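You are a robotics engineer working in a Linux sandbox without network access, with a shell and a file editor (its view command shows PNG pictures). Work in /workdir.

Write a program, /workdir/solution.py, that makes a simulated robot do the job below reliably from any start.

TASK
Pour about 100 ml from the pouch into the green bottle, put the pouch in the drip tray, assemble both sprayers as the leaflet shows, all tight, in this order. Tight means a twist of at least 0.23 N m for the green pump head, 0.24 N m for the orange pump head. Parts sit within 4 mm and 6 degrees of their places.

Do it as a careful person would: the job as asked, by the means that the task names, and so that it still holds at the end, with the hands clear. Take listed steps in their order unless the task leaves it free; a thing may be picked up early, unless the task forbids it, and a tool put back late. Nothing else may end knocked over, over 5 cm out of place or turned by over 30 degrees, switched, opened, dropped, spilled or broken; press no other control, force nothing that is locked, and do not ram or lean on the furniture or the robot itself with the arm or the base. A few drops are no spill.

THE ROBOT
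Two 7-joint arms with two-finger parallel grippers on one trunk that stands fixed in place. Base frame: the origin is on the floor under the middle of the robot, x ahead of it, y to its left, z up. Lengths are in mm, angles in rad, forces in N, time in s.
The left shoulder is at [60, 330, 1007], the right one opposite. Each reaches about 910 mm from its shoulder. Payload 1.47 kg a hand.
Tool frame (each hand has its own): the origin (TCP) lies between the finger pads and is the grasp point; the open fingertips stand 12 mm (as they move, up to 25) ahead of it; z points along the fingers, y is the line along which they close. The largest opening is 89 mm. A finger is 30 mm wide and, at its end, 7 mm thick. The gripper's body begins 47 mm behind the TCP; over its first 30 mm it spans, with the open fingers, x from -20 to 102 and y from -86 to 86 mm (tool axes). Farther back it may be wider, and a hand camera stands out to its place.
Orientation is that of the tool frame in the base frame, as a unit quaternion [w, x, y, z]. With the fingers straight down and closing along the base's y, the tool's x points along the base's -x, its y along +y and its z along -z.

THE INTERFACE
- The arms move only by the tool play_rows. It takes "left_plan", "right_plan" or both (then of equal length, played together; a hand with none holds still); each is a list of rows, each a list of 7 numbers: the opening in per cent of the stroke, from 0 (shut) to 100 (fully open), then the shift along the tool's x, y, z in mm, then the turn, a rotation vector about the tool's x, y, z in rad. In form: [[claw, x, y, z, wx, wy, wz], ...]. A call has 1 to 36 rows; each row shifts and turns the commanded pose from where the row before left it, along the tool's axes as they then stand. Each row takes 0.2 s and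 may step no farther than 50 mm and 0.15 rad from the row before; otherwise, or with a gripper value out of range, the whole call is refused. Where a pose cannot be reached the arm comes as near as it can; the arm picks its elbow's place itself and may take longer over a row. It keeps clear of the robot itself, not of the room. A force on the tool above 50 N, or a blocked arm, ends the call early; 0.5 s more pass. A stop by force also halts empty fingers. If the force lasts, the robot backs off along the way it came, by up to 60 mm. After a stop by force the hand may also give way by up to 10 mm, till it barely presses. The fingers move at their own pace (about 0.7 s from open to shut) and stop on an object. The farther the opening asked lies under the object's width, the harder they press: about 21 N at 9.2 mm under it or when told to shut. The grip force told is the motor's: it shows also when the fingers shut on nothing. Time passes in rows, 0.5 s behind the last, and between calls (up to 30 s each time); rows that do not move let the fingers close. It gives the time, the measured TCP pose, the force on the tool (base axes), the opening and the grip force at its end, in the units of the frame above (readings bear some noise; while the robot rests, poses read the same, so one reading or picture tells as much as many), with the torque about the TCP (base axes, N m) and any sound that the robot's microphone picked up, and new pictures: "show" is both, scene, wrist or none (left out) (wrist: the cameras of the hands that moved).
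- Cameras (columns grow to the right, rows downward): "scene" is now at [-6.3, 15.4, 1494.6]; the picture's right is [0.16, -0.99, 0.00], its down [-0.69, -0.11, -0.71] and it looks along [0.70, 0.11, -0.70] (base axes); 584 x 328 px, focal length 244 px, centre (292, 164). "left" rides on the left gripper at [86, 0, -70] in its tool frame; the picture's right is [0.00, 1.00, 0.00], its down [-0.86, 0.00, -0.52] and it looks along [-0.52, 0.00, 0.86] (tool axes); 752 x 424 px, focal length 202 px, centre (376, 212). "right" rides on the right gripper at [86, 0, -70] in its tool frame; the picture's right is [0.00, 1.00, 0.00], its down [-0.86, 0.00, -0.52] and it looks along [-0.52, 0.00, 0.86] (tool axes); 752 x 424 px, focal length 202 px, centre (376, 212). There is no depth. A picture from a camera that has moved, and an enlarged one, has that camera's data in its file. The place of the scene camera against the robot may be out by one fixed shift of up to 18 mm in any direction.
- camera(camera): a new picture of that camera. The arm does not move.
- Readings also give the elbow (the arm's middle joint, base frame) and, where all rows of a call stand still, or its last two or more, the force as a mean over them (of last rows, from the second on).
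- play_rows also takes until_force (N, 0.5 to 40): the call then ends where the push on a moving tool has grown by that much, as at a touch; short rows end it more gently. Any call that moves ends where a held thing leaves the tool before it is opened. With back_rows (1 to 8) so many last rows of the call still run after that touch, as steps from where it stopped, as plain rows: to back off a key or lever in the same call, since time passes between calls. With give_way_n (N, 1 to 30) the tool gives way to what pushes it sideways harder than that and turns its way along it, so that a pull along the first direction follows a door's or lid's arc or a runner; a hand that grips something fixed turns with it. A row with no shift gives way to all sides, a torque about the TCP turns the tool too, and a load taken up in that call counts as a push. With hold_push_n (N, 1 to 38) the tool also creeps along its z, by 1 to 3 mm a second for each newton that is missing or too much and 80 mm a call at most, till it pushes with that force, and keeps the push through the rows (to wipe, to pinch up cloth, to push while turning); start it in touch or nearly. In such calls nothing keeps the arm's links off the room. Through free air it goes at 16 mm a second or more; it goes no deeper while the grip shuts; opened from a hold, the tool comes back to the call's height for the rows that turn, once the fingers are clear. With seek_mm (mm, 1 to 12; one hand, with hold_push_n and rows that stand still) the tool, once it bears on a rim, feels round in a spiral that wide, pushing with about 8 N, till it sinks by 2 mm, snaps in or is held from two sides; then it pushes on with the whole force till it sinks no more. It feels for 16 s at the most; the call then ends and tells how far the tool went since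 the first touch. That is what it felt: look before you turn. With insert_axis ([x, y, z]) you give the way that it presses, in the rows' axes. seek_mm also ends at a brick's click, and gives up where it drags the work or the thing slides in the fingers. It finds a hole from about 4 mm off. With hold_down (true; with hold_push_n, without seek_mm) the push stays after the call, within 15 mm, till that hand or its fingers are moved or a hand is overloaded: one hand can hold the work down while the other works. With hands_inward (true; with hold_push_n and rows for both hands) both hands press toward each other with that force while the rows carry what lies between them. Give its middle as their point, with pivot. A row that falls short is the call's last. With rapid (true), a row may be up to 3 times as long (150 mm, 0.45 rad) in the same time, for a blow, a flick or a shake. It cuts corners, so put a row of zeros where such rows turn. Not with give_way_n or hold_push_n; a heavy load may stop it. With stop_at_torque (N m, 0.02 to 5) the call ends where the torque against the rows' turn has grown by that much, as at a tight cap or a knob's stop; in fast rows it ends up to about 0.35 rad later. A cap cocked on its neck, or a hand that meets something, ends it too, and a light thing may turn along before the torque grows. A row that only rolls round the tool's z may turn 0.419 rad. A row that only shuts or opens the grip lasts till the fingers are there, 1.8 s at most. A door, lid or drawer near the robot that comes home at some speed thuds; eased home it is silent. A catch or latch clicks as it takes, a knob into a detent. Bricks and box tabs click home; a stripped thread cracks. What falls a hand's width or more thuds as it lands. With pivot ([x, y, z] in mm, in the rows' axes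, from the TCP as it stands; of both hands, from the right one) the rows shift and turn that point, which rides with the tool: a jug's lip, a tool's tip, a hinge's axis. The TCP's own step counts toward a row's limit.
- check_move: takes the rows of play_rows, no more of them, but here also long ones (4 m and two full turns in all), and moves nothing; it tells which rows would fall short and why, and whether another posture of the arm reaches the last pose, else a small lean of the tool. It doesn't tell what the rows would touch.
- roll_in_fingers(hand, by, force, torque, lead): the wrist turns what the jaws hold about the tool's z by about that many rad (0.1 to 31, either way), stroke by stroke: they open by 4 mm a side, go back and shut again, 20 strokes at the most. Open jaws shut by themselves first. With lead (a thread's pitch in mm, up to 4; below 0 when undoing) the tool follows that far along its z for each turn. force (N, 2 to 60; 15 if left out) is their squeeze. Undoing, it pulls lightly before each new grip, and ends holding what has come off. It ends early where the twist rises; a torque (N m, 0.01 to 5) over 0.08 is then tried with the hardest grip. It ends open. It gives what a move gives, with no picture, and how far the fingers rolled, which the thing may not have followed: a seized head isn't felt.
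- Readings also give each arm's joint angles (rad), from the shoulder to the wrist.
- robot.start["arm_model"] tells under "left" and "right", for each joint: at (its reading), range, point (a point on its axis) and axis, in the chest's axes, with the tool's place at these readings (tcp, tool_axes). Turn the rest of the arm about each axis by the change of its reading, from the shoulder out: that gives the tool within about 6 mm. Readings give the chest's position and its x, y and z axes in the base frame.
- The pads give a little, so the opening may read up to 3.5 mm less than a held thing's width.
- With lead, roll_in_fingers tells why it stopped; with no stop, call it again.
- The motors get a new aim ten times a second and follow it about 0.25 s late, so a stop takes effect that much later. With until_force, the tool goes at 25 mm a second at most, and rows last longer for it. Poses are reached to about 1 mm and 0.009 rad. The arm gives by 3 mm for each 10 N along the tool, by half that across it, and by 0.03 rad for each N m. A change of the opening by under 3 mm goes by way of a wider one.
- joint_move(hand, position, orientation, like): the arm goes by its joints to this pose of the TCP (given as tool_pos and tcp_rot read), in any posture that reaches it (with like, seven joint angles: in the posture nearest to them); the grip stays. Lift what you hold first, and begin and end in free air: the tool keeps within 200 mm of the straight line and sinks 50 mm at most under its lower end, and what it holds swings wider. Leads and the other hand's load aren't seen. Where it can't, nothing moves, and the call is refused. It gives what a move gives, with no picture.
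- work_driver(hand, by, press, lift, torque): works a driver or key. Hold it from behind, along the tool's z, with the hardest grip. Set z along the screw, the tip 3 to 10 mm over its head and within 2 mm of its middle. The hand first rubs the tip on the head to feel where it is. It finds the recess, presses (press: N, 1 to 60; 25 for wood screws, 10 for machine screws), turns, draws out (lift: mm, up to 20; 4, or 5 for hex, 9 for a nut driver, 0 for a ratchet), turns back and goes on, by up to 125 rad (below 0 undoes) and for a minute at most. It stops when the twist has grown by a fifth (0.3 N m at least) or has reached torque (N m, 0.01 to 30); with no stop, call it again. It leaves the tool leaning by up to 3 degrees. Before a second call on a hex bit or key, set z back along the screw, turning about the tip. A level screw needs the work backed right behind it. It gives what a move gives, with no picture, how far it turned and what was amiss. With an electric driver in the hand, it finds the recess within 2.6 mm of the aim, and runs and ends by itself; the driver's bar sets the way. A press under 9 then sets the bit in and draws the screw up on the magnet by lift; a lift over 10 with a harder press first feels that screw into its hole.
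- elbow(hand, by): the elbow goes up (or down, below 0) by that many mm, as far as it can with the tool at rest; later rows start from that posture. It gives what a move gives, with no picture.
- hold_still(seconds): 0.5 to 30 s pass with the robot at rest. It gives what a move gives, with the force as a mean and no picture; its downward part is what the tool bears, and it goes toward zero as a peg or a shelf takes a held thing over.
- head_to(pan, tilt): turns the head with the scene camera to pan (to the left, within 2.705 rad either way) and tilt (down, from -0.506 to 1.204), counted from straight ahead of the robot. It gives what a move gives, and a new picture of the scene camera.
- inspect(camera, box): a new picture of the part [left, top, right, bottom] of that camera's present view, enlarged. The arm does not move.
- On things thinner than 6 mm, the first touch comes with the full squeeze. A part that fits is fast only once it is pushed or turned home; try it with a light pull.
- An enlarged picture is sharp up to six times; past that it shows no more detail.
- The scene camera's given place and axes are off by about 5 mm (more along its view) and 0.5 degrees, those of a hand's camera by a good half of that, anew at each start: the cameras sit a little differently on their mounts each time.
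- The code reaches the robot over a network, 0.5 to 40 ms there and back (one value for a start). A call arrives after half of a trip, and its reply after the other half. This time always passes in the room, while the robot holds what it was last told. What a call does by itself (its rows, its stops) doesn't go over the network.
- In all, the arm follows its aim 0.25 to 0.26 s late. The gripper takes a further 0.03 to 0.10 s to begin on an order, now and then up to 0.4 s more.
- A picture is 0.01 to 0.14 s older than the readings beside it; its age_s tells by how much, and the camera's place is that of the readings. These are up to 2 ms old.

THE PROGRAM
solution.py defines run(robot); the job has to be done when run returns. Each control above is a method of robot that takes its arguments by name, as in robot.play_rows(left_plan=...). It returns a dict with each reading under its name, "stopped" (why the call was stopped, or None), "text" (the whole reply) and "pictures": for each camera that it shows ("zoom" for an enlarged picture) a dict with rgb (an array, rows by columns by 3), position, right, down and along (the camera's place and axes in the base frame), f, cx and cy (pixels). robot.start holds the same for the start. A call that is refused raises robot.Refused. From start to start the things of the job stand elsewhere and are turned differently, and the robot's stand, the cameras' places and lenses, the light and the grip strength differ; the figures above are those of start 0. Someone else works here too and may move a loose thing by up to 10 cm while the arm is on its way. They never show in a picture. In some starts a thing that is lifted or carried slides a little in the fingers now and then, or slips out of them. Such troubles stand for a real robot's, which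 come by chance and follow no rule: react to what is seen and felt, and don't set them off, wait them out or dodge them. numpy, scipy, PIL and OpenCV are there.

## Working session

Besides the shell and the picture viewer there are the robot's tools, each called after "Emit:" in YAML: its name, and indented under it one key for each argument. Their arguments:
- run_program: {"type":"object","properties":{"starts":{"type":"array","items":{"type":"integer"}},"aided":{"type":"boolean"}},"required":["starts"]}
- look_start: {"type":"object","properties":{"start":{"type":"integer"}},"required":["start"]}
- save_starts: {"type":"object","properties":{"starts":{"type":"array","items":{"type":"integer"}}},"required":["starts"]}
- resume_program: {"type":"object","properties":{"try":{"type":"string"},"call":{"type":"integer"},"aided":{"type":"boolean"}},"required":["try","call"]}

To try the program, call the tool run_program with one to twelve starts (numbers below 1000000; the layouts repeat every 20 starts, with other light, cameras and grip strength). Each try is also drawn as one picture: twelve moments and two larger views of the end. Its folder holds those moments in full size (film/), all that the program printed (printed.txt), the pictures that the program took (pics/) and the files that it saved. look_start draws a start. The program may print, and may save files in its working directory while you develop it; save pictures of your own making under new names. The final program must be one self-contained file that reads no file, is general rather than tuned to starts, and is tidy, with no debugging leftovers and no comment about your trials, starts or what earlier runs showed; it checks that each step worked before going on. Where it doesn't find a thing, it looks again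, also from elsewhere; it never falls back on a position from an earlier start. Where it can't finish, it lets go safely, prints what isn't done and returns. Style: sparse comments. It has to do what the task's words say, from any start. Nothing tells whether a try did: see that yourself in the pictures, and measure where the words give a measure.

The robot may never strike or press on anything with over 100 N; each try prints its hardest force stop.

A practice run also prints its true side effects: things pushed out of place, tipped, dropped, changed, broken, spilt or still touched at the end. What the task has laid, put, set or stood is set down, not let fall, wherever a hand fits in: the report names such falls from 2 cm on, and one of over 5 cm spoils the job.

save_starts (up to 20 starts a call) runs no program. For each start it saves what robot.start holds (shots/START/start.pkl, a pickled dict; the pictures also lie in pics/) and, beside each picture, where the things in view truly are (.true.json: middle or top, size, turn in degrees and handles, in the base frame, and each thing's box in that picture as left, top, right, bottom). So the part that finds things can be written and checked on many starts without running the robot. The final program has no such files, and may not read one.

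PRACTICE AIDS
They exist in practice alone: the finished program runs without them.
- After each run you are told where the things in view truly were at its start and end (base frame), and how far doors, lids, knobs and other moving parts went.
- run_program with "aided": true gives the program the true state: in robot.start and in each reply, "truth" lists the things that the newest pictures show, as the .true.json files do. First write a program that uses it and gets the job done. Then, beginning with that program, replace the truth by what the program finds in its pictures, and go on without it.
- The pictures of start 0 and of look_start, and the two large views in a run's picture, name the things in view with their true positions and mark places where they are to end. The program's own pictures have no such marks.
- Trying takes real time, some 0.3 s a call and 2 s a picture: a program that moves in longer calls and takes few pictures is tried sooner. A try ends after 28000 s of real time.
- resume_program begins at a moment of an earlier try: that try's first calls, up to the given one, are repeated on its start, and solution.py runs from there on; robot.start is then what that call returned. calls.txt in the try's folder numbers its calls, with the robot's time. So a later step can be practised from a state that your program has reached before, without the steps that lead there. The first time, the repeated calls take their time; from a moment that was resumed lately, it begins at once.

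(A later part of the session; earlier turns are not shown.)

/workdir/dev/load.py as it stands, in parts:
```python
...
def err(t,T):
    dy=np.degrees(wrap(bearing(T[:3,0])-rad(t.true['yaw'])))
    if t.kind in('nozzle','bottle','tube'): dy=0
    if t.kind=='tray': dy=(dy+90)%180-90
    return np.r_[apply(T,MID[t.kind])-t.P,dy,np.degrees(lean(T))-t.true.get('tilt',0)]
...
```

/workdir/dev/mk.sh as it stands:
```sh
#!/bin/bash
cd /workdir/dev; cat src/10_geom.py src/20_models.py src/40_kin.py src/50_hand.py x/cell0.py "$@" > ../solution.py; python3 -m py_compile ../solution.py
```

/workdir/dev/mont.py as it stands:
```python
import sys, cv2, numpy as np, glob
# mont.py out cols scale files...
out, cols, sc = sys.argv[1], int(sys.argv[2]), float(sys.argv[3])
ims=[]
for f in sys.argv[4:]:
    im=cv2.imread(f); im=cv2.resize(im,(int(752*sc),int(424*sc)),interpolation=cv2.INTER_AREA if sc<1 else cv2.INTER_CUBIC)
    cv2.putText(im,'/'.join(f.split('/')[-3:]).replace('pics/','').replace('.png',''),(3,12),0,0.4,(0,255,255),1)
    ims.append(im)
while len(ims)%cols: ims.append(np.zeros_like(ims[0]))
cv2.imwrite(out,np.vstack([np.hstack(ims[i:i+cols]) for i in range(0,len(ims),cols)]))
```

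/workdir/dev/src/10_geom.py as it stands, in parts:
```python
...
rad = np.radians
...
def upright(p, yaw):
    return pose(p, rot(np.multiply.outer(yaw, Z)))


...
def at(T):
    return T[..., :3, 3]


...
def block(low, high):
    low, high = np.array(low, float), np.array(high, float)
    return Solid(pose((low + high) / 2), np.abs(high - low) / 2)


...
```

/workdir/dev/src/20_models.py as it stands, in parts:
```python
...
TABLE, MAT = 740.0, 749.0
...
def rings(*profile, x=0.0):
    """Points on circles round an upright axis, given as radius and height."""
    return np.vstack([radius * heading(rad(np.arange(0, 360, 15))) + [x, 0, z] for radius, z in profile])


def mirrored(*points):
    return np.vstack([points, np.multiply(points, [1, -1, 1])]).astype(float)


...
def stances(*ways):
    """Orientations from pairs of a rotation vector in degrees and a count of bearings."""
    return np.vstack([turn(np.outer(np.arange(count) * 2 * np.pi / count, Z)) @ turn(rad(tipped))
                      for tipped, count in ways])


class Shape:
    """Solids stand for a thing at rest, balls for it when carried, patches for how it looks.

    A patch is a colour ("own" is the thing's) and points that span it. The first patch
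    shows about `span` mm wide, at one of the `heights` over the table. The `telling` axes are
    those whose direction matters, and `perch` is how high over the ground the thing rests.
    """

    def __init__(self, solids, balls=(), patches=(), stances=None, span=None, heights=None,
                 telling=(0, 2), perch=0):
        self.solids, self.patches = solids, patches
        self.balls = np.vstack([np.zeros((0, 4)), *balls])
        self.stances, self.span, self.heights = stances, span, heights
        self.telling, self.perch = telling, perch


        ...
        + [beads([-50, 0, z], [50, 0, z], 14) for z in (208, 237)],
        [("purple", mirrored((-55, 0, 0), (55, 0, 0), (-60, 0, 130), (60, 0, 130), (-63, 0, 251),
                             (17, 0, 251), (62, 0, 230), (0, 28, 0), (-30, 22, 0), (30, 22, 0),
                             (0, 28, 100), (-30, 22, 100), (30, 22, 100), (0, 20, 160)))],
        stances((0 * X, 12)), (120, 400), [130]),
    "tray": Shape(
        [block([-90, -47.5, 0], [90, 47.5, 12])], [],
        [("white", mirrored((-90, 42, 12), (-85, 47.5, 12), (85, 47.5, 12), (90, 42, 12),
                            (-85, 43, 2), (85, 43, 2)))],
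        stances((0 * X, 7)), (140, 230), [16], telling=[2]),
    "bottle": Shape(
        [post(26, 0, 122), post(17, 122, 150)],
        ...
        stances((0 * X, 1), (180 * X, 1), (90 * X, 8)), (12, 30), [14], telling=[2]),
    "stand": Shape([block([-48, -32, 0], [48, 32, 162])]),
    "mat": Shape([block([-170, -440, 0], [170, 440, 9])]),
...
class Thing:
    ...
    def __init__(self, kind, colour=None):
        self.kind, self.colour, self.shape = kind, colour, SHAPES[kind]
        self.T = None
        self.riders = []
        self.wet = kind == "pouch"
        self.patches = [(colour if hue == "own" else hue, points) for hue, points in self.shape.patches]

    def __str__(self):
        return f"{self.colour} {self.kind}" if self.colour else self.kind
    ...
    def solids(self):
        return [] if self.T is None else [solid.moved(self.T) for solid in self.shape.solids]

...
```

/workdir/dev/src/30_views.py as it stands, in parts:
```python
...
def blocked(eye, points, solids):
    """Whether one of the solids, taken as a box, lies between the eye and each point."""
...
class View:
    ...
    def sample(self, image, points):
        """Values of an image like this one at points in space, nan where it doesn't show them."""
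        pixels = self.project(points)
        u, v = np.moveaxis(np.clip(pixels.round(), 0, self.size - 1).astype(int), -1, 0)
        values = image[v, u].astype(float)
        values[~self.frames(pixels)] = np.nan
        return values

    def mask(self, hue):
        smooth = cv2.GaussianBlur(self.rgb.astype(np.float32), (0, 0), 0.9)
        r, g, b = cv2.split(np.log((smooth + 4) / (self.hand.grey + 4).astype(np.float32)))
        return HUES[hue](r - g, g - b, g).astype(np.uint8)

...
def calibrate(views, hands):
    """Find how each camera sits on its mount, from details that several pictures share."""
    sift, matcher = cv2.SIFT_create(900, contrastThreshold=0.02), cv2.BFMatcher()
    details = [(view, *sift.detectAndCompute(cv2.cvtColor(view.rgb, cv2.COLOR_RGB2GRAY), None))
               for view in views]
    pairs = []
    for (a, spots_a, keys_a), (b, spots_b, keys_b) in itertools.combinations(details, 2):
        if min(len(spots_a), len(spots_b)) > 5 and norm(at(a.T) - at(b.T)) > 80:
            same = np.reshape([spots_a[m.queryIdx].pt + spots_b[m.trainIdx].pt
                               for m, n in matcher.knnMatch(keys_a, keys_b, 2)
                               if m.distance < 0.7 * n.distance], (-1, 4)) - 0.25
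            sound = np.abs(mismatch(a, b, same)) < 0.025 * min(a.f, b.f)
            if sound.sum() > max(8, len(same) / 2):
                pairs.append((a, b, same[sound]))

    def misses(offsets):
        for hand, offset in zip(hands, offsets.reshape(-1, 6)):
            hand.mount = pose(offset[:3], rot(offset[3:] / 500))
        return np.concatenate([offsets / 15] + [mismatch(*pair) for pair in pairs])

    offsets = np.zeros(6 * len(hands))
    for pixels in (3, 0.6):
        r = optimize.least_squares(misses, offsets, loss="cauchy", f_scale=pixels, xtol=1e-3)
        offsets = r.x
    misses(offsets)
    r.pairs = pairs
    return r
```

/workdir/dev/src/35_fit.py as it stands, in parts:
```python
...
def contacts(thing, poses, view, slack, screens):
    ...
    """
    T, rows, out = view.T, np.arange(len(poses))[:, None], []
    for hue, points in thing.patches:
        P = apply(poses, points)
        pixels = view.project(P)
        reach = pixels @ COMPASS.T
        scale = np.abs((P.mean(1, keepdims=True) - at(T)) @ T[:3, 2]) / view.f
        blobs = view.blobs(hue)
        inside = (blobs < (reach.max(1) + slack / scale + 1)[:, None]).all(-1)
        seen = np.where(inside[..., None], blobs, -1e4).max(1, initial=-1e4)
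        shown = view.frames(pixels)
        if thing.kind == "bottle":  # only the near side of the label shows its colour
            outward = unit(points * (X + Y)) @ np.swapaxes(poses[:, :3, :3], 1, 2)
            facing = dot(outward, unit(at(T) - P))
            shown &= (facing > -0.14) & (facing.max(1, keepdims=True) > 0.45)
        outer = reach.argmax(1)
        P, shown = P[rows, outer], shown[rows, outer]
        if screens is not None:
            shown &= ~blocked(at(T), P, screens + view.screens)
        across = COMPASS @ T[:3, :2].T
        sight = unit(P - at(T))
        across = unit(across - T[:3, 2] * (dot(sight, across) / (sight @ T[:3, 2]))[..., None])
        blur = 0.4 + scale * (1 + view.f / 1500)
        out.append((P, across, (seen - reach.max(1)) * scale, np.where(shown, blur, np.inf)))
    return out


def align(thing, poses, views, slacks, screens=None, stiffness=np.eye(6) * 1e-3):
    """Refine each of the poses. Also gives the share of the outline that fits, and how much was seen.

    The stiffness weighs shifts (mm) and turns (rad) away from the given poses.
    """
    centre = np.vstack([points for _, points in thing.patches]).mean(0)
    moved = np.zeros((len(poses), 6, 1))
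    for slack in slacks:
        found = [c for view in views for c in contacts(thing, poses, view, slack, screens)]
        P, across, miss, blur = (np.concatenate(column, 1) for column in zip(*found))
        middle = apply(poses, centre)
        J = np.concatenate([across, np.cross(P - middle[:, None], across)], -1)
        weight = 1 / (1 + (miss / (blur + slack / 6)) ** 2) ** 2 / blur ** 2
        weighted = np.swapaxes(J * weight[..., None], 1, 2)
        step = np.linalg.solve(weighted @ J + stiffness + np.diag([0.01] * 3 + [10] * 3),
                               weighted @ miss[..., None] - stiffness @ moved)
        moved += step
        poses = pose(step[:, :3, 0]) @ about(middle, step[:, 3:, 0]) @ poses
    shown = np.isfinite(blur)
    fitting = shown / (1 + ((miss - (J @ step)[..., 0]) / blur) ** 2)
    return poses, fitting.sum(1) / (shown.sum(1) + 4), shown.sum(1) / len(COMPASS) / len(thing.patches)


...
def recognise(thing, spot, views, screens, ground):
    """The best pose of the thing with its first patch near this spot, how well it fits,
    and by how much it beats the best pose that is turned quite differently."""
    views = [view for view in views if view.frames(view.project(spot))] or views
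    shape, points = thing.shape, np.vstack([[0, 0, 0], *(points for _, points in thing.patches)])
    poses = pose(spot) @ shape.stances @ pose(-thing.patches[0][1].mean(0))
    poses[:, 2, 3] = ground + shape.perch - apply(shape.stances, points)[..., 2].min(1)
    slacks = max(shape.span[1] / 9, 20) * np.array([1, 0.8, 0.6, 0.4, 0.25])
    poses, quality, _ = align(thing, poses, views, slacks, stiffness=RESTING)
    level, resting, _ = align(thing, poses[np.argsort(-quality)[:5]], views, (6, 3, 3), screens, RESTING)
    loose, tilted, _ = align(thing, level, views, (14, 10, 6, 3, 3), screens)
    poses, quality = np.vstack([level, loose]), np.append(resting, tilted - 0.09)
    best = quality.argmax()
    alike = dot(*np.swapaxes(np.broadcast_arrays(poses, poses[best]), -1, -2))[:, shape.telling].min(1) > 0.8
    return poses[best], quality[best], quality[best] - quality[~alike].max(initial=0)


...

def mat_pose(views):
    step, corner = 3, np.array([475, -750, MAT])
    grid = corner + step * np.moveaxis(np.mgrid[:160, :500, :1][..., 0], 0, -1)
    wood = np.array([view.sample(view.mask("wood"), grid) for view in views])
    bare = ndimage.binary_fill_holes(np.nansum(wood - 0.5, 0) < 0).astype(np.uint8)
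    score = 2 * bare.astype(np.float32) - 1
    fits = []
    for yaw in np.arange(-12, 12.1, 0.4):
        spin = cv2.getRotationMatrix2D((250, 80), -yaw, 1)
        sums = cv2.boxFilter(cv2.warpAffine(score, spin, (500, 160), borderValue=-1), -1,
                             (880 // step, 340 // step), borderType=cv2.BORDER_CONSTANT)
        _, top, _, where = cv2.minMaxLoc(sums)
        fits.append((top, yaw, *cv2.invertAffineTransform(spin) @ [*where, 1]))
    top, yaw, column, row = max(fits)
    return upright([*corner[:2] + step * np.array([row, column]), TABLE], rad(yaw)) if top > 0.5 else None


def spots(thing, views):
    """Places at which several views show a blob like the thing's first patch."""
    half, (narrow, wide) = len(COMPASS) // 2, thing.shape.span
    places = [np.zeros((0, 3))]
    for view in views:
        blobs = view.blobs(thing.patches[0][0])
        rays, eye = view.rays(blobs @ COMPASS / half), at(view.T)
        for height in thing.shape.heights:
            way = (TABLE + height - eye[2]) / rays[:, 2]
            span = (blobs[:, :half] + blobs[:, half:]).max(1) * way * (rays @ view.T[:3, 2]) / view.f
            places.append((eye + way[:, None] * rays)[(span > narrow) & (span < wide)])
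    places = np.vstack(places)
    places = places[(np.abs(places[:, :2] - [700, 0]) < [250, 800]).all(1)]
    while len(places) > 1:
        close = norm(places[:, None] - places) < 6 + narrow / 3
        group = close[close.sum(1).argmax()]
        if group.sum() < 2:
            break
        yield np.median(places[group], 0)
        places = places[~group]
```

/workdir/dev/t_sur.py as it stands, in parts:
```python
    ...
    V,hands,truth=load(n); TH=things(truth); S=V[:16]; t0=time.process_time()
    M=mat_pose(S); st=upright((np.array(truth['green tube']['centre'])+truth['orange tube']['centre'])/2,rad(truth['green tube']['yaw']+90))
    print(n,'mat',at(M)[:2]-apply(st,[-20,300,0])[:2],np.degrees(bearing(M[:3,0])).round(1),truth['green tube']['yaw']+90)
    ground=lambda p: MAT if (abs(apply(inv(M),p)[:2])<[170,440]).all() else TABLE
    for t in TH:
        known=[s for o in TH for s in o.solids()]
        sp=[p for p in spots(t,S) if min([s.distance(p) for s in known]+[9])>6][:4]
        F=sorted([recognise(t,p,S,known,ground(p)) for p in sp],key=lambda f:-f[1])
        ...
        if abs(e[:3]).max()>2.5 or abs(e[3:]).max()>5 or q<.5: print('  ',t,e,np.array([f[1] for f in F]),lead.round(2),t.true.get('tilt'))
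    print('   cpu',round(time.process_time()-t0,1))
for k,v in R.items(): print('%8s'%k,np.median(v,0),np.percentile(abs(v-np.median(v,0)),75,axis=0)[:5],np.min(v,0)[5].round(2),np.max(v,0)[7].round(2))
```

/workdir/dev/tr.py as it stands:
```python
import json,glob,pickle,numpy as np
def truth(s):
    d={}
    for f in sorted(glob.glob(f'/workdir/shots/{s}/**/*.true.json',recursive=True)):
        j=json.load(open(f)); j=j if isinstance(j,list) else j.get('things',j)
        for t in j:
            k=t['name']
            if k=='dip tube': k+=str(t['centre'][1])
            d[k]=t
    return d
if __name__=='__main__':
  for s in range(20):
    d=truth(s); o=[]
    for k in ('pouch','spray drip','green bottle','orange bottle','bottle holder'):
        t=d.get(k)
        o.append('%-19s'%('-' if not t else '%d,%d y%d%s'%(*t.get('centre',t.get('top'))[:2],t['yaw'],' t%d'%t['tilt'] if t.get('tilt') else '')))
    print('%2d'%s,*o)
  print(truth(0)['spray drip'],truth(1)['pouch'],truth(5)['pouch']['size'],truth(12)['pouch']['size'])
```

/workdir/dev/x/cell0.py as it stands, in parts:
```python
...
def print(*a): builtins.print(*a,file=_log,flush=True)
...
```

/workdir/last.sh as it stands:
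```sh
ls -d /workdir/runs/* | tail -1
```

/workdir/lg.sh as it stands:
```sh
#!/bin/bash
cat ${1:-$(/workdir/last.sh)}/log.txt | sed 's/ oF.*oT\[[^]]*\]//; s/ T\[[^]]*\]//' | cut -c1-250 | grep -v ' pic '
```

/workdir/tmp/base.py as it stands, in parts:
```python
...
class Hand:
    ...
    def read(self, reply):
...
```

View /workdir/start0/pics/000_scene.png

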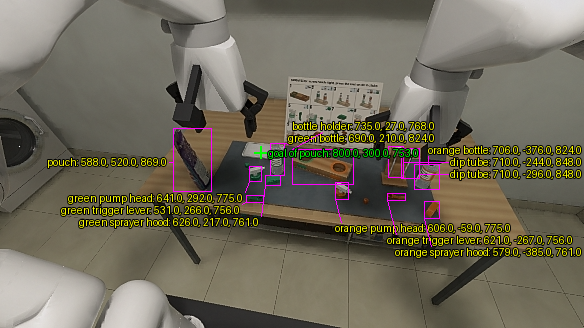

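```bash
cd /workdir; cat dev/x/fit0.py dev/x/p7.py dev/x/p8.py dev/x/p10.py dev/x/p11.py | cut -c1-330; python3 dev/tr.py
```

```text
SEAT={'trigger':pose([24,0,21],axes(X,-Z)),'nozzle':pose([34.3,0,43],axes(X,-Z)),'hood':pose([-7.2,0,32.6])}
def probe(c,h,W,ax,offs,back=22,f=3):
    for o in offs:
        h.settle(shifted(W,ax*back+o),.4)
        e0=at(h.T)-at(W)
        r=h.play(shifted(h.aim,-ax*(back-1)),until_force=f,step=1.5)
        e=at(h.T)-at(W)
        print('== off',np.array(o),'start',e0-ax*(e0@ax),'end',e-ax*(e@ax),'left %.1f'%(e@ax),'F',h.force)
        if 'heard' in r['text']: return
        h.go(shifted(W,ax*back+o))
def press(c,h,W,ax,o=np.zeros(3),back=22):
    h.settle(shifted(W,ax*back+o),.4)
    h.play(shifted(h.aim,-ax*(back+2)),until_force=3,step=1.5)
    for k in range(12):
        r=h.play(shifted(h.aim,-ax*1.0)); e=at(h.T)-at(W); print('== press left %.1f'%(e@ax),'F %.1f'%(h.force@ax),e-ax*(e@ax))
        if h.force@ax>28: break
def run(robot):
    c=resume(robot,1,'head21'); L,R=c.hands; by=c.by
    bot,tube,head,hold=by['orange bottle'],by['green tube'],by['orange head'],by['holder']
    R.load=None
    def st(tag):
        c.call('hold_still',seconds=1); c.szoom(at(bot.T)+150*Z,6); print('==',tag,'z',at(R.T)[2],'yaw',np.degrees(bearing(R.T[:3,0])),'head',c.truth[head.key]['yaw'],c.truth[head.key]['foot_top_z'],'bottle',c.truth[bot.key]['yaw'],'Tz',R.torque[2],L.torque[2],'F',R.force)
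    R.grip(30); R.play(backed(R.T,60),step=49); R.aim=R.T
    c.zoom(R,at(bot.T)+170*Z,3); c.cheat(head); c.cheat(bot); c.cheat(tube)
    R.park()
    G,t=pinches(np.array([0,0,86.]),52,range(0,360,15),(84,-57),12)
    W=bot.T@G
    L.grip(80)
    i=L.begin(legs(backed(W,60),W),Space(L,near=[bot]),L.balls()); print('tilt',np.degrees(t[i]))
    L.go(W[i],step=20); L.grip(0)
    G,t=pinches(np.array([0,0,44.]),16,(0,180),(0,),9)
    W=head.T@G
    i=R.begin(legs(backed(W,40),W,W@turn(2*Z)),Space(R,near=[bot,tube],skip=[head]),R.balls())
    R.go(W[i],step=20); R.grip(0); st('gripped')
    c.save('both')
    for tq in (.2,.15,.15):
        R.play(R.aim@turn(.6*Z),angle=.01,stop_at_torque=tq); print(R.torque); st(tq)
    for k in range(6):
        R.play(R.aim@turn(.03*Z),angle=.01); print(R.torque); st(k)
def run(robot):
    c=resume(robot,1,'both'); L,R=c.hands; by=c.by
    bot,tube,head,hold=by['orange bottle'],by['green tube'],by['orange head'],by['holder']
    def st(tag,n=10):
        tz=[]
        for _ in range(n):
            r=robot.hold_still(seconds=.5); tz.append([r['right_torque'][2],r['left_torque'][2],r['right_torque'][1]])
        tz=np.array(tz)
        c.szoom(at(bot.T)+150*Z,6); print('==',tag,'yaw %.1f'%np.degrees(bearing(R.T[:3,0])),'head',c.truth[head.key]['yaw'],'bottle',c.truth[bot.key]['yaw'],'mean',tz.mean(0),'sd',tz.std(0),R.width,r['right_gripper_force'],r['left_gripper_force'])
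    st('full')
    L.grip(47); st('L 47')
    R.grip(11); st('R 11')
    L.grip(60); st('L open')
    R.grip(0); st('R full, L open')
    L.grip(49); st('L 49')
    L.grip(0); st('full')
    for k in range(14):
        R.play(R.aim@turn((.04 if k<8 else .1)*Z),angle=.02); st(k,6)
    R.grip(30); st('open',3)
SEAT={'trigger':pose([24,0,21],axes(X,-Z)),'nozzle':pose([34.3,0,43],axes(X,-Z)),'hood':pose([-7.2,0,32.6])}
def probe(c,h,W,ax,offs,back=22,f=3):
    for o in offs:
        h.settle(shifted(W,ax*back+o),.4)
        e0=at(h.T)-at(W)
        r=h.play(shifted(h.aim,-ax*(back-1)),until_force=f,step=1.5)
        e=at(h.T)-at(W)
        print('== off',np.array(o),'start',e0-ax*(e0@ax),'end',e-ax*(e@ax),'left %.1f'%(e@ax),'F',h.force)
        if 'heard' in r['text']: return
        h.go(shifted(W,ax*back+o))
def press(c,h,W,ax,o=np.zeros(3),back=22):
    h.settle(shifted(W,ax*back+o),.4)
    h.play(shifted(h.aim,-ax*(back+2)),until_force=3,step=1.5)
    for k in range(12):
        r=h.play(shifted(h.aim,-ax*1.0)); e=at(h.T)-at(W); print('== press left %.1f'%(e@ax),'F %.1f'%(h.force@ax),e-ax*(e@ax))
        if h.force@ax>28: break
def run(robot):
    c=resume(robot,1,'trig'); L,R=c.hands; by=c.by
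    bot,tube,head,hold=by['orange bottle'],by['green tube'],by['orange head'],by['holder']
    trig,noz,hood=by['orange trigger'],by['orange nozzle'],by['orange hood']
    L.park()
    head.T[2,3]=891.5
    G,t=pinches(np.array([-6,0,44.]),16,(180,),(0,),9)
    W=head.T@G; M=about(at(head.T),Z*(rad(100)-bearing(head.T[:3,0])))
    i=R.begin(legs(backed(W,40),W,M@W),Space(R,near=[bot,tube],skip=[head]),R.balls())
    R.settle(backed(W[i],4)); R.go(backed(R.aim,-4)); R.grip(0); R.attach(head); print('head in hand',R.hold[:3,3]); R.hold[1,3]=0
    R.go(M@R.aim)
    W=head.T@SEAT['trigger']@inv(L.hold); ax=head.T[:3,0]; sd=head.T[:3,1]
    print('trig in hand',L.hold[:3])
    L.begin(legs(shifted(W,40*ax),W)[None],Space(L,skip=[head]),cover(35))
    c.zoom(L,at(trig.T),3); c.zoom(R,at(trig.T),2)
    L.go(L.aim); c.save('pretrig')
    probe(c,L,W,ax,[Z*v for v in (3,2,1,-3,-2,-1)]+[sd*v for v in (2,1,-2,-1)])
    press(c,L,W,ax)
    c.zoom(L,at(trig.T),3); c.show('orange head','orange trigger')
def run(robot):
    c=resume(robot,1,'pretrig'); L,R=c.hands; by=c.by
    bot,tube,head,hold=by['orange bottle'],by['green tube'],by['orange head'],by['holder']
    trig,noz,hood=by['orange trigger'],by['orange nozzle'],by['orange hood']
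    W=shifted(head.T@SEAT['trigger']@inv(L.hold),2.4*Z); ax=head.T[:3,0]; sd=head.T[:3,1]
    L.settle(shifted(W,22*ax+2*Z+1*sd)); L.play(shifted(L.aim,-26*ax),until_force=3,step=2); print('== first',at(L.T)-at(W))
    r=L.play(L.aim,L.aim,hold_push_n=8,seek_mm=4); print('== seek',at(L.T)-at(W),r['text'][:0])
    L.release(32); L.play(shifted(W,45*ax)); L.aim=L.T; c.zoom(L,at(trig.T),4); c.zoom(R,at(trig.T),2); c.show('orange head','orange trigger')
    trig.T=head.T@SEAT['trigger']; head.riders.append(trig)
    L.park()
    A=R.aim; hd=R.hold; R.release(30); R.go(backed(A,40)); q=R.q; R.park()
    G,t=pinches(np.array([0,0,10.]),18,range(0,360,30),(0,),4)
    c.pick(L,noz,G,t,18,lift=50); c.zoom(L,at(noz.T),4); L.park()
    R.travel(q); R.go(A); R.grip(0); R.load,R.hold=head,hd; R.go(A)
    W=shifted(head.T@SEAT['nozzle'],1.5*Z)
    W=spins(W,24)@inv(L.hold); W=W[W[:,2,0].argmax()]
    L.begin(legs(shifted(W,40*ax),W)[None],Space(L,skip=[head,trig]),cover(35)); c.zoom(L,at(noz.T),4); c.show('orange nozzle'); print('== noz',at(noz.T@pose([0,0,8.4])))
    L.go(L.aim); c.save('prenoz')
    probe(c,L,shifted(W,1*ax),ax,[Z*v for v in (3,2,1,-3,-2,-1)]+[sd*v for v in (2,1,-2,-1)],back=12)
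    press(c,L,W,ax,back=12)
    c.zoom(L,at(noz.T),3); c.show('orange head','orange nozzle')
    L.go(shifted(W,-ax)); L.release(32); L.go(shifted(W,45*ax)); c.zoom(L,at(noz.T),4); c.show('orange head','orange nozzle')
    noz.T=head.T@SEAT['nozzle']; head.riders.append(noz); L.park()
    R.release(30); R.go(backed(A,40))
    G,t=pinches(np.array([0,0,14.]),23,(180,),(0,),4)
    c.pick(R,hood,G,t,23,lift=50)
    W=head.T@SEAT['hood']@inv(R.hold)
    R.begin(legs(shifted(W,40*Z),W)[None],Space(R,skip=[head,trig,noz]),cover(35)); c.zoom(R,at(hood.T),3)
    R.go(R.aim); c.save('prehood')
    probe(c,R,shifted(W,3*Z),Z,[ax*v for v in (3,2,1,-3,-2)]+[sd*v for v in (3,2,-3,-2)],back=20)
    press(c,R,W,Z)
    R.go(W); R.release(36); R.go(backed(W,45)); c.zoom(R,at(hood.T),3); c.show('orange head','orange hood'); R.park()
    hood.T=head.T@SEAT['hood']
    p=peek(c,L,at(head.T)+30*Z+10*ax,150,(10,0,-10,-20),(0,10,20),4)
    pickle.dump([(p,p,head.T,None,np.eye(4))],open('/workdir/tmp/views_all.pkl','wb'))
 0 588,520 y25 t9      800,300 y-90        690,210 y-90        706,-376 y-141      735,27 y-106       
 1 698,378 y85         800,300 y-90        775,120 y-78        607,-307 y68        653,31 y-89        
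 2 612,417 y-6 t11     807,203 y-91        703,161 y-116       796,-157 y15        681,-47 y82        
 3 700,364 y-82        815,302 y-91        575,358 y174        669,-166 y125       702,33 y-91        
 4 644,400 y172        800,300 y-90        621,167 y-172       667,-401 y-58       748,32 y-173       
 5 661,313 y74         800,200 y-90        659,-16 y-79        535,5 y148          783,-70 y78        
 6 697,390 y-91        789,215 y89         533,216 y-116       731,-436 y-24       689,-23 y-90       
 7 628,612 y-14 t11    800,400 y-90        689,222 y-96        750,-278 y41        735,113 y-9        
 8 675,318 y-79        800,200 y-90        730,-3 y82          794,-283 y70        685,-158 y-1       
 9 661,316 y-93        -                   694,208 y-90        656,-367 y-25       814,-60 y94        
10 568,97 y-174        800,250 y-90        788,14 y-4          653,-550 y-180 t90  690,-20 y-90       
11 625,321 y176        800,200 y-90        570,152 y50         590,-438 y146       731,-52 y-90       
12 670,308 y92         770,309 y97         797,99 y-148        519,54 y-158        654,2 y100         
13 568,281 y160        769,197 y43         551,-113 y-17       549,-493 y67        767,-84 y71        
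14 685,340 y90         800,300 y-90        636,141 y5          644,-389 y14        799,31 y-91        
15 730,452 y88         850,300 y-90        697,182 y94         672,-330 y-52       718,75 y-9         
16 685,340 y90         800,300 y-90        576,310 y-94        788,39 y8           690,30 y-90        
17 685,240 y90         800,200 y-90        576,22 y-20         739,-282 y88        746,-123 y31       
18 689,353 y-100       802,198 y92         679,223 y87         784,8 y160          690,30 y-90        
19 682,233 y-62        -                   799,1 y-5           546,3 y-154         690,30 y-90        
{'name': 'spray drip', 'top': [800.0, 300.0, 753.0], 'size': [174.0, 89.0], 'yaw': -90.0} {'name': 'pouch', 'centre': [698.0, 378.0, 874.0], 'size': [126.0, 56.0, 251.0], 'yaw': 85.0, 'tilt': 0, 'foot_top_z': [749.0, 1000.0], 'box': [205, 119, 241, 176]} [126.0, 56.0, 251.0] [126.0, 56.0, 251.0]
```

```bash
cd /workdir; cat dev/x/p1.py dev/x/p2.py  dev/x/p5.py dev/x/p6.py| cut -c1-300 | head -120; ls runs | tail -30; nproc; free -g | head -2
```

```text
def run(robot):
    c=Cell(robot); L,R=c.hands; by=c.by
    L.park(); R.park()
    bot,tube,head,hold=by['orange bottle'],by['green tube'],by['orange head'],by['holder']
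    G,t=pinches(np.array([0,0,140.]),33.6,range(0,360,30),(0,20,40),8,132)
    c.pick(R,bot,G,t,33.6,lift=60)
    W=spins(hold.T@pose([75,0,8]))@inv(R.hold)
    S=c.put_strokes(W,45); i=R.begin(S,Space(R,near=[hold]),cover(R.width+16))
    R.settle(shifted(W[i],35*Z)); c.zoom(R,at(bot.T)+40*Z,3,'bottle over hole')
    R.play(shifted(R.aim,-38*Z),until_force=4,step=5)
    print('bottle at',at(bot.T)); R.release(50); R.go(S[i,2]); c.zoom(R,at(bot.T)+140*Z,3); c.show('orange bottle')
    c.cheat(bot)
    G,t=pinches(np.array([0,0,150.]),13,range(0,360,30),(0,20,35,50),5,145.5)
    c.pick(R,tube,G,t,13,lift=152,near=[by['stand'],by['orange tube']])
    W=spins(bot.T@pose([0,0,9]))@inv(R.hold)
    S=c.put_strokes(W,152); i=R.begin(S,Space(R,near=[bot]),cover(R.width+16))
    c.zoom(R,at(tube.T)+50*Z,2,'tube above')
    peek(c,L,at(tube.T)+135*Z,200,(-60,-80,-40),(0,10),6,'tube side')
    c.zoom(L,at(tube.T),6,'tube tip')
    R.go(shifted(W[i],30*Z))
    R.play(shifted(W[i],-10*Z),until_force=3,step=3)
    print('tube at',at(tube.T)); peek(c,L,at(tube.T)+140*Z,170,(-60,-80,-40),(0,10,20),6,'tube in'); c.show('green tube')
    R.play(shifted(R.aim,-8*Z),until_force=12,step=1)
    c.zoom(L,at(tube.T)+140*Z); c.show('green tube')
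    R.release(30); R.go(S[i,2]); c.zoom(L,at(tube.T)+140*Z); c.show('green tube')
    c.cheat(tube)
    R.go(R.aim); c.save('tube')
def run(robot):
    c=resume(robot,1,'tube'); L,R=c.hands; by=c.by
    bot,tube,head,hold=by['orange bottle'],by['green tube'],by['orange head'],by['holder']
    L.park()
    G,t=pinches(np.array([0,0,44.]),16,(0,180),(0,),9)
    c.pick(R,head,G,t,16,lift=60); c.zoom(R,at(head.T),3); c.show('orange head')
    present(c,R,head,'head',[((.5,1,0),(0,0,1))])
    L.park()
    W=spins(bot.T@pose([0,0,132]),24)@inv(R.hold)
    S=legs(shifted(W,42*Z),W,W@turn(2.6*Z),W@turn(5.2*Z))
    i=R.begin(S,Space(R,near=[bot,tube]),cover(32)); print(R.q)
    peek(c,L,at(bot.T)+150*Z,190,(-60,-80,-40),(0,10,20),4,'head over')
    R.settle(shifted(W[i],36*Z))
    R.play(shifted(R.aim,-40*Z),until_force=4,step=3); print('head z',at(head.T)-at(bot.T)); c.zoom(L,at(bot.T)+150*Z,4); c.show('orange head','orange bottle')
    c.save('headon')
    for k in range(5):
        R.play(R.aim@turn(1.0*Z),angle=.2,hold_push_n=15,stop_at_torque=.3); print('head z',at(head.T)-at(bot.T),R.q[6]); c.zoom(L,at(bot.T)+150*Z,4); c.show('orange head','orange bottle')
    c.save('head1')
def run(robot):
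    c=resume(robot,1,'head1'); L,R=c.hands; by=c.by
    bot,tube,head,hold=by['orange bottle'],by['green tube'],by['orange head'],by['holder']
    R.load=None
    def st(tag): c.zoom(L,at(bot.T)+150*Z,4); print('==',tag,'z',at(R.T)[2],'head',c.truth[head.key]['yaw'],c.truth[head.key]['foot_top_z'],'bottle',c.truth[bot.key]['yaw'],'Tz',R.torque[2],'F',R.force)
    for s in range(4):
        R.grip(30); A=R.T
        R.play(backed(A,40),step=49); R.aim=R.T
        R.go(backed(A,26),backed(A,26)@turn(-1.57*Z),backed(A,26)@turn(-np.pi*Z),A@turn(-np.pi*Z),angle=.14); R.grip(0)
        for k in range(3):
            R.play(R.aim@turn(np.pi/3*Z),angle=.1,hold_push_n=15 if s<3 else 35,stop_at_torque=.3); st((s,k))
        c.save(f'head2{s}')
    c.call('hold_still',seconds=2)
def run(robot):
    print(robot.start['text'])
    c=resume(robot,1,'head1'); L,R=c.hands; by=c.by
    R.load=None
    for k in range(5): r=R.play(backed(R.aim,.5))
    print(r['text'])
    R.grip(30)
    for k in range(3): R.play(backed(R.aim,8))
    R.play(R.aim@turn(-1.57*Z));R.play(R.aim@turn(-1.57*Z))
034_start18
035_start18
035_start9
036_start1
036_start3
036_start8
037_start3
038_start3
039_start21
040_start21
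040_start22
040_start24
040_start26
040_start28
040_start29
040_start30
040_start31
040_start33
040_start37
040_start38
040_start39
041_start30
042_start21
042_start22
042_start26
042_start33
042_start37
042_start38
042_start39
043_start21
2
               total        used        free      shared  buff/cache   available
Mem:               3           0           3           0           0           3
```

```bash
cd /workdir; for r in 036_start1 036_start3 036_start8 037_start3 038_start3; do echo $r $(ls runs/$r/pics/*.png | wc -l); done; ls runs/036_start1/pics/*.png | xargs -n1 basename | tr '\n' ' '; grep '==' runs/036_start1/log.txt | cut -c1-150; cat dev/x/p13.py | head -30; grep '==' runs/038_start3/log.txt | cut -c1-100
```

```text
036_start1 4
036_start3 4
036_start8 30
037_start3 4
038_start3 9
000_left.png 000_right.png 000_scene.png 004_scene.png == grip (-38, 105, 55, 0)
def run(robot):
    c=Cell(robot); L,R=c.hands; by=c.by
    L.park(); R.park()
    P=np.array([450,0,1130.])
    for h in (L,R):
      for k,roll in enumerate((90,180,-90)):
        W=pose(P+110*X,axes(X,Z))@turn(rad(roll)*Z); h.begin(W[None,None],Space(h),h.balls())
        if k==0: peek(c,h.other,P,230,[90*h.side],[0],1.5,up=0)
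        else: c.zoom(h.other,P,1.5)
      L.park(); R.park()
```

```bash
cd /workdir; ls runs/036_start8/pics/*.png | xargs -n1 basename | tr '\n' ' '; grep '==' runs/036_start8/log.txt | cut -c1-60; cd runs/036_start8/pics; f=($(ls *zoom.png)); python3 /workdir/dev/mont.py /workdir/tmp/m.png 2 0.8 ${f[0]} ${f[15]} ${f[17]} ${f[-2]}
```

```text
000_left.png 000_right.png 000_scene.png 005_scene.png 013_zoom.png 015_zoom.png 020_zoom.png 029_zoom.png 032_zoom.png 036_zoom.png 054_zoom.png 058_zoom.png 061_zoom.png 065_zoom.png 068_zoom.png 072_zoom.png 075_zoom.png 079_zoom.png 081_zoom.png 085_zoom.png 087_zoom.png 091_zoom.png 093_zoom.png 097_zoom.png 099_zoom.png 103_zoom.png 105_zoom.png 109_zoom.png 122_scene.png 123_zoom.png == grip (-30, 91, 85, 1)
== az -59.99999999999999
== model [665.27 107.27 933.57]
== 72 [-0.01  0.1  -2.65] {'name': 'pouch', 'centre': [667.0
== 76 [ 0.02  0.06 -2.65] {'name': 'pouch', 'centre': [668.0
== 78 [ 0.05 -0.01 -2.67] {'name': 'pouch', 'centre': [669.0
== 79 [-0.06 -0.03 -2.72] {'name': 'pouch', 'centre': [669.0
== 80 [ 0.05  0.02 -2.63] {'name': 'pouch', 'centre': [670.0
== 81 [-0.06  0.07 -2.61] {'name': 'pouch', 'centre': [669.0
== 82 [ 0.04  0.01 -2.69] {'name': 'pouch', 'centre': [670.0
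== 83 [ 0.06  0.01 -1.7 ] {'name': 'pouch', 'centre': [670.0
== end [ 0.   -0.04 -1.62]
== tray 1
== down [800.07 200.95 752.54]
```

View /workdir/tmp/m.png

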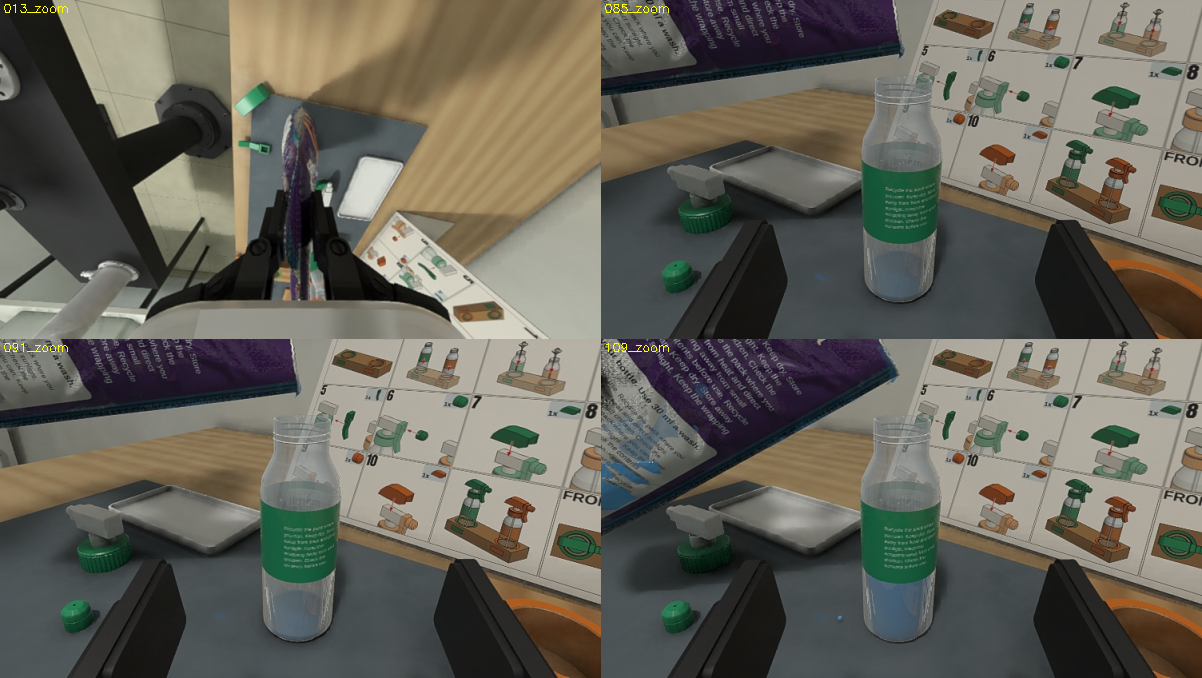

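```bash
cd /workdir; ./lg.sh runs/036_start8 | sed -n '/== 81/,/== end/p' | cut -c1-130; cat runs/036_start8/printed.txt | tail -5; ls runs/036_start8; cd runs/036_start8/pics; python3 - <<'E'
import cv2,numpy as np
fs=['054','093','097','099','103','105','109']
t=[cv2.resize(cv2.imread(f+'_zoom.png')[30:400,290:450],None,fx=1.3,fy=1.3) for f in fs]
cv2.imwrite('/workdir/tmp/m.png',np.hstack(t))
E
```

```text
== 81 [-0.06  0.07 -2.61] {'name': 'pouch', 'centre': [669.0, 101.0, 958.0], 'size': [126.0, 56.0, 251.0], 'yaw': -57.0, 'tilt': 8
#77 t=160.5 play_ l p[651.2 133.6 982.7] F[-0.8  0.4 -2.6] w42.9 
#79 t=165.0 hold_ r p[631.7 -65.1 855.8] F[ 4.51 -5.2  23.17] w88.9 
#81 t=175.5 hold_ r p[631.6 -64.9 855.8] F[ 4.52 -5.09 23.06] w88.9 
== 82 [ 0.04  0.01 -2.69] {'name': 'pouch', 'centre': [670.0, 100.0, 959.0], 'size': [126.0, 56.0, 251.0], 'yaw': -57.0, 'tilt': 8
#82 t=176.3 play_ l p[651.5 132.5 985.4] F[-0.2 -0.5 -2.1] w42.9 
#84 t=180.9 hold_ r p[631.5 -64.9 855.9] F[ 4.6  -4.88 22.95] w88.9 
#86 t=191.4 hold_ r p[631.4 -64.8 855.9] F[ 4.48 -4.85 23.13] w88.9 
== 83 [ 0.06  0.01 -1.7 ] {'name': 'pouch', 'centre': [670.0, 100.0, 960.0], 'size': [126.0, 56.0, 251.0], 'yaw': -56.0, 'tilt': 8
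#87 t=193.3 play_ l p[641.  146.8 932. ] F[-0.3 -1.1 -0.3] w42.9 
#89 t=213.8 hold_ r p[631.2 -64.4 855.8] F[ 4.19 -4.74 23.16] w88.9 
== end [ 0.   -0.04 -1.62]
calls.txt
film
film.png
log.txt
pics
printed.txt
solution.py
```

View /workdir/tmp/m.png

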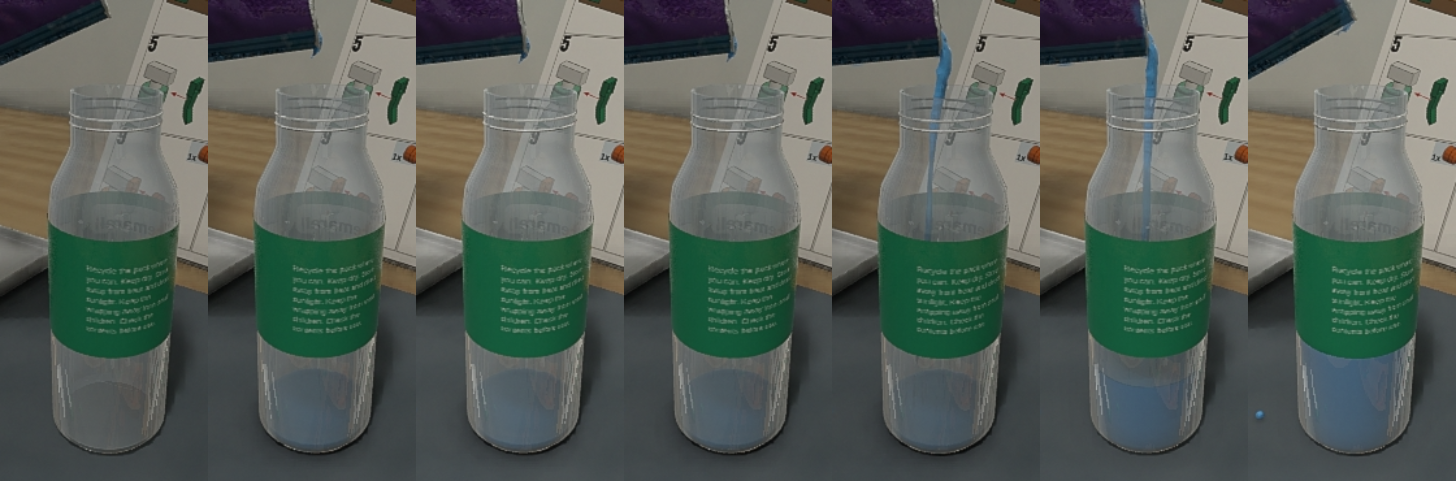

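```bash
cd /workdir/dev; python3 - <<'E'
import re
p='src/20_models.py'; s=open(p).read()
s=s.replace('''        [("purple", mirrored((-55, 0, 0), (55, 0, 0), (-60, 0, 130), (60, 0, 130), (-63, 0, 251),
                             (17, 0, 251), (62, 0, 230), (0, 28, 0), (-30, 22, 0), (30, 22, 0),
                             (0, 28, 100), (-30, 22, 100), (30, 22, 100), (0, 20, 160)))],
        stances((0 * X, 12)), (120, 400), [130]),
    "tray": Shape(
        [block([-90, -47.5, 0], [90, 47.5, 12])], [],
        [("white", mirrored((-90, 42, 12), (-85, 47.5, 12), (85, 47.5, 12), (90, 42, 12),
                            (-85, 43, 2), (85, 43, 2)))],
        stances((0 * X, 7)), (140, 230), [16], telling=[2]),
''','''        [("purple", mirrored((-54, 0, 0), (54, 0, 0), (-59, 0, 130), (59, 0, 130), (-62, 0, 251),
                             (15, 0, 251), (61, 0, 230), (0, 28, 0), (-32, 22, 0), (32, 22, 0),
                             (0, 28, 100), (-30, 22, 100), (30, 22, 100), (0, 20, 160)))],
        stances((0 * X, 12)), (120, 400), [130], rough=2.0),
''')
s=s.replace('''    "stand": Shape(''','''    "tray": Shape([block([-90, -47.5, 0], [90, 47.5, 12])]),
    "stand": Shape(''')
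s=s.replace('''    those whose direction matters, and `perch` is how high over the ground the thing rests.
''','''    those whose direction matters, `perch` is how high over the ground the thing rests, and its
    outline may be `rough` by so many mm.
''')
s=s.replace("telling=(0, 2), perch=0):","telling=(0, 2), perch=0, rough=0.4):").replace("self.telling, self.perch = telling, perch","self.telling, self.perch, self.rough = telling, perch, rough")
s=s.replace('''        self.patches = [(colour if hue == "own" else hue, points) for hue, points in self.shape.patches]
''','''        self.patches = [(colour if hue == "own" else hue, points) for hue, points in self.shape.patches]
        self.outline = np.vstack([points for _, points in self.patches] or [rings((100, 8))])
''')
open(p,'w').write(s)
p='src/30_views.py'; s=open(p).read()
s=s.replace('''        r = optimize.least_squares(misses, offsets, loss="cauchy", f_scale=pixels, xtol=1e-3)
        offsets = r.x
    misses(offsets)
    r.pairs = pairs
    return r
''','''        offsets = optimize.least_squares(misses, offsets, loss="cauchy", f_scale=pixels, xtol=1e-3).x
    misses(offsets)
''')
open(p,'w').write(s)
p='src/35_fit.py'; s=open(p).read()
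s=s.replace("blur = 0.4 + scale","blur = thing.shape.rough + scale")
s=s.replace("centre = np.vstack([points for _, points in thing.patches]).mean(0)","centre = thing.outline.mean(0)")
s=s.replace("np.vstack([[0, 0, 0], *(points for _, points in thing.patches)])","np.vstack([[0, 0, 0], thing.outline])")
s=s.replace("slacks = max(shape.span[1] / 9, 20)","slacks = max(shape.span[1] / 5, 20)")
s=s.replace("align(thing, level, views, (14, 10, 6, 3, 3), screens)","align(thing, level, views, (*slacks[1:], 3, 3), screens)")
s=s.replace("inside = (blobs < (reach.max(1) + slack / scale + 1)[:, None]).all(-1)","inside = (blobs < (reach.max(1) + (slack + 2 * thing.shape.rough) / scale + 1)[:, None]).all(-1)")
a=s.index("def mat_pose"); b=s.index("def spots")
s=s[:a]+'''CELL = 3
FLOOR_PLAN = [475, -750, 0] + CELL * np.moveaxis(np.mgrid[:160, :500, :1][..., 0], 0, -1)


def votes(views, hue, height, screens=()):
    """For each cell of the floor plan at this height: 1 if all views show the colour, -1 if none."""
    grid = FLOOR_PLAN + height * Z
    seen = np.array([view.sample(view.mask(hue), grid) for view in views])
    for view, values in zip(views, seen):
        shown = np.isfinite(values)
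        values[shown] += np.where(blocked(at(view.T), grid[shown], screens), np.nan, 0)
    return 2 * np.nansum(seen, 0) / (np.isfinite(seen).sum(0) + 0.01) - 1


def rectangle(score, size, yaws, height):
    """The pose at which a rectangle covers the highest mean score of the floor plan, and that mean."""
    fits = []
    for yaw in yaws:
        spin = cv2.getRotationMatrix2D((250, 80), -yaw, 1) + [[0, 0, 20], [0, 0, 190]]
        means = cv2.boxFilter(cv2.warpAffine(score.astype(np.float32), spin, (540, 540), borderValue=-1),
                              -1, (size[1] // CELL | 1, size[0] // CELL | 1))
        _, top, _, where = cv2.minMaxLoc(cv2.GaussianBlur(means, (0, 0), 1.5))
        fits.append((top, yaw, *cv2.invertAffineTransform(spin) @ [*where, 1]))
    top, yaw, column, row = max(fits)
    return upright(FLOOR_PLAN[0, 0] + [CELL * row, CELL * column, height], rad(yaw)), top


def find_mat(views):
    bare = ndimage.binary_fill_holes(votes(views, "wood", MAT) < 0)
    return rectangle(2.0 * bare - 1, (340, 880), np.arange(-12, 12.1, 0.4), TABLE)


def find_tray(views, screens):
    white = np.clip(2 * votes(views, "white", MAT + 9, screens) + 0.6, -1, 1)
    return rectangle(white, (180, 95), np.arange(0, 180, 2.0), MAT)


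'''+s[b:]
open(p,'w').write(s)
s=open('t_sur.py').read()
s=s.replace("M=mat_pose(S)","M,mq=find_mat(S)").replace("    for t in TH:\n","    for t in TH:\n        if t.kind=='tray': continue\n")
s=s.replace("    print('   cpu'","""    t=TH[2]; scr=[s for o in TH if o.kind in('pouch','bottle') for s in o.solids()]
    for vs in (S,[v for v in V if v.tag=='tray']):
        t1=time.process_time(); T,q=find_tray(vs,scr); print('   tray',err(t,T),round(q,2),round(mq,2),round(time.process_time()-t1,1))
    print('   cpu'""")
open('t_sur.py','w').write(s)
E
python3 t_sur.py
```

```text
21 mat [1. 0.] 0.0 0.0
   green bottle [2.73 0.68 0.   0.   0.  ] [0.63 0.62 0.42 0.1 ] 0.53 0
   orange bottle [ 1.08 -2.23  0.    0.    0.  ] [0.44 0.27 0.   0.  ] 0.35 0
   green nozzle [  0.57   0.49   0.6    0.   180.  ] [0.75] 0.01 0
   orange nozzle [  1.03  -0.12   0.6    0.   180.  ] [0.73 0.14] 0.01 0
   green hood [ 0.19 -0.21  3.31  1.88  4.2 ] [0.62 0.3  0.  ] 0.04 0
   tray [ 3.42 -2.9   0.   -2.    0.  ] 0.76 0.98 2.5
   tray [ 3.42 -2.9   0.   -2.    0.  ] 0.57 0.98 0.5
   cpu 9.5
22 mat [-3.2   0.84] -0.4 -1.0
   pouch [-1.97 -0.16 -1.44  0.7   1.23] [0.48] 0.26 11
   orange nozzle [  1.15   0.27   0.6    0.   180.  ] [0.73 0.2 ] 0.01 0
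   tray [1. 1. 0. 1. 0.] 0.87 0.98 2.4
   tray [1. 1. 0. 1. 0.] 0.84 0.98 0.5
   cpu 8.3
26 mat [-1.  2.] 0.0 0.0
   green bottle [  72.44 -165.66  -72.77    0.     82.98] [0.2  0.17 0.14 0.14] 0.1 0
   green head [  6.67   1.66   0.71 179.97 -11.44] [0.29 0.1  0.09] 0.06 19
   green hood [-66.33 170.59  -0.5  -41.89  90.  ] [0.08] 0.0 0
   tray [1. 1. 0. 1. 0.] 0.91 0.97 2.2
   tray [4. 1. 0. 1. 0.] 0.92 0.97 0.5
   cpu 8.8
30 mat [-2. -1.] 0.0 0.0
   tray [ 2. -1.  0.  0.  0.] 0.92 0.98 2.1
   tray [ 2. -1.  0.  0.  0.] 0.94 0.98 0.5
   cpu 9.4
33 mat [-2.  1.] 0.0 0.0
   green bottle [-0.28 -0.53  0.    0.    0.  ] [0.49 0.16 0.15 0.14] 0.42 0
   orange bottle [206.04   4.41 -66.42   0.   114.34] [0.37 0.18 0.18 0.14] 0.01 0
   green nozzle [-0.61 -1.29  0.9   0.   90.  ] [0.85] 0.01 0
   orange hood [ 171.16  257.16    5.75 -145.51   37.44] [0.35 0.08] 0.16 0
   tray [-1.2  -0.09  0.   -1.    0.  ] 0.91 0.81 2.1
   tray [ 3.04 -0.31  0.   -1.    0.  ] 0.91 0.81 0.5
   cpu 9.4
37 mat [-2.  1.] 0.0 0.0
   orange nozzle [-92.06   5.61   0.4    0.     0.  ] [0.85 0.29] 0.03 0
   tray [ 2.97 -1.95  0.   -2.    0.  ] 0.75 0.83 2.3
   tray [ 2.97 -1.95  0.   -2.    0.  ] 0.81 0.83 0.5
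   cpu 9.0
38 mat [1. 0.] 0.0 0.0
   green trigger [  3.03  -3.06  -3.   176.88 -21.  ] [0.6 0.  0.  0. ] 0.02 21
   tray [ 3.  0.  0. -2.  0.] 0.9 0.97 2.2
   tray [ 6. -3.  0. -2.  0.] 0.77 0.97 0.5
   cpu 8.6
39 mat [-2.  0.] 0.0 0.0
   tray [5.22 1.03 0.   4.   0.  ] 0.68 0.98 2.3
   tray [6.57 0.38 0.   2.   0.  ] 0.72 0.98 0.5
   cpu 8.4
  holder [ 0.26 -0.49  0.   -0.02  0.    0.81  0.29  0.15] [0.88 0.35 0.   0.16 0.  ] 0.74 0.35
   pouch [ 0.25 -0.27  0.4   0.43  0.    0.6   0.23  0.27] [0.48 0.48 0.24 1.34 1.05] 0.48 0.7
  bottle [ 0.48 -0.53  0.    0.    0.    0.64  0.52  0.24] [1.12 1.27 0.   0.   0.  ] 0.2 0.79
    head [-0.05 -0.2   0.   -0.03  0.    0.63  0.31  0.12] [0.8  0.84 0.   0.61 0.  ] 0.29 0.73
 trigger [ 0.95 -0.46 -0.    0.05  0.    0.63  0.07  0.  ] [0.92 0.85 0.   0.73 0.  ] 0.51 0.09
  nozzle [ 0.37 -0.48  0.4   0.    0.    0.76  0.03  0.  ] [ 0.85  0.81  0.2   0.   25.5 ] 0.58 0.29
    hood [ 0.62 -0.44  0.2  -0.32  0.    0.66  0.12  0.  ] [1.11 1.39 0.65 1.47 1.12] 0.08 0.37
    tube [ 0.19 -0.39  0.    0.    0.    0.75  0.75  0.38] [0.63 0.88 0.   0.   0.  ] 0.64 0.86
```

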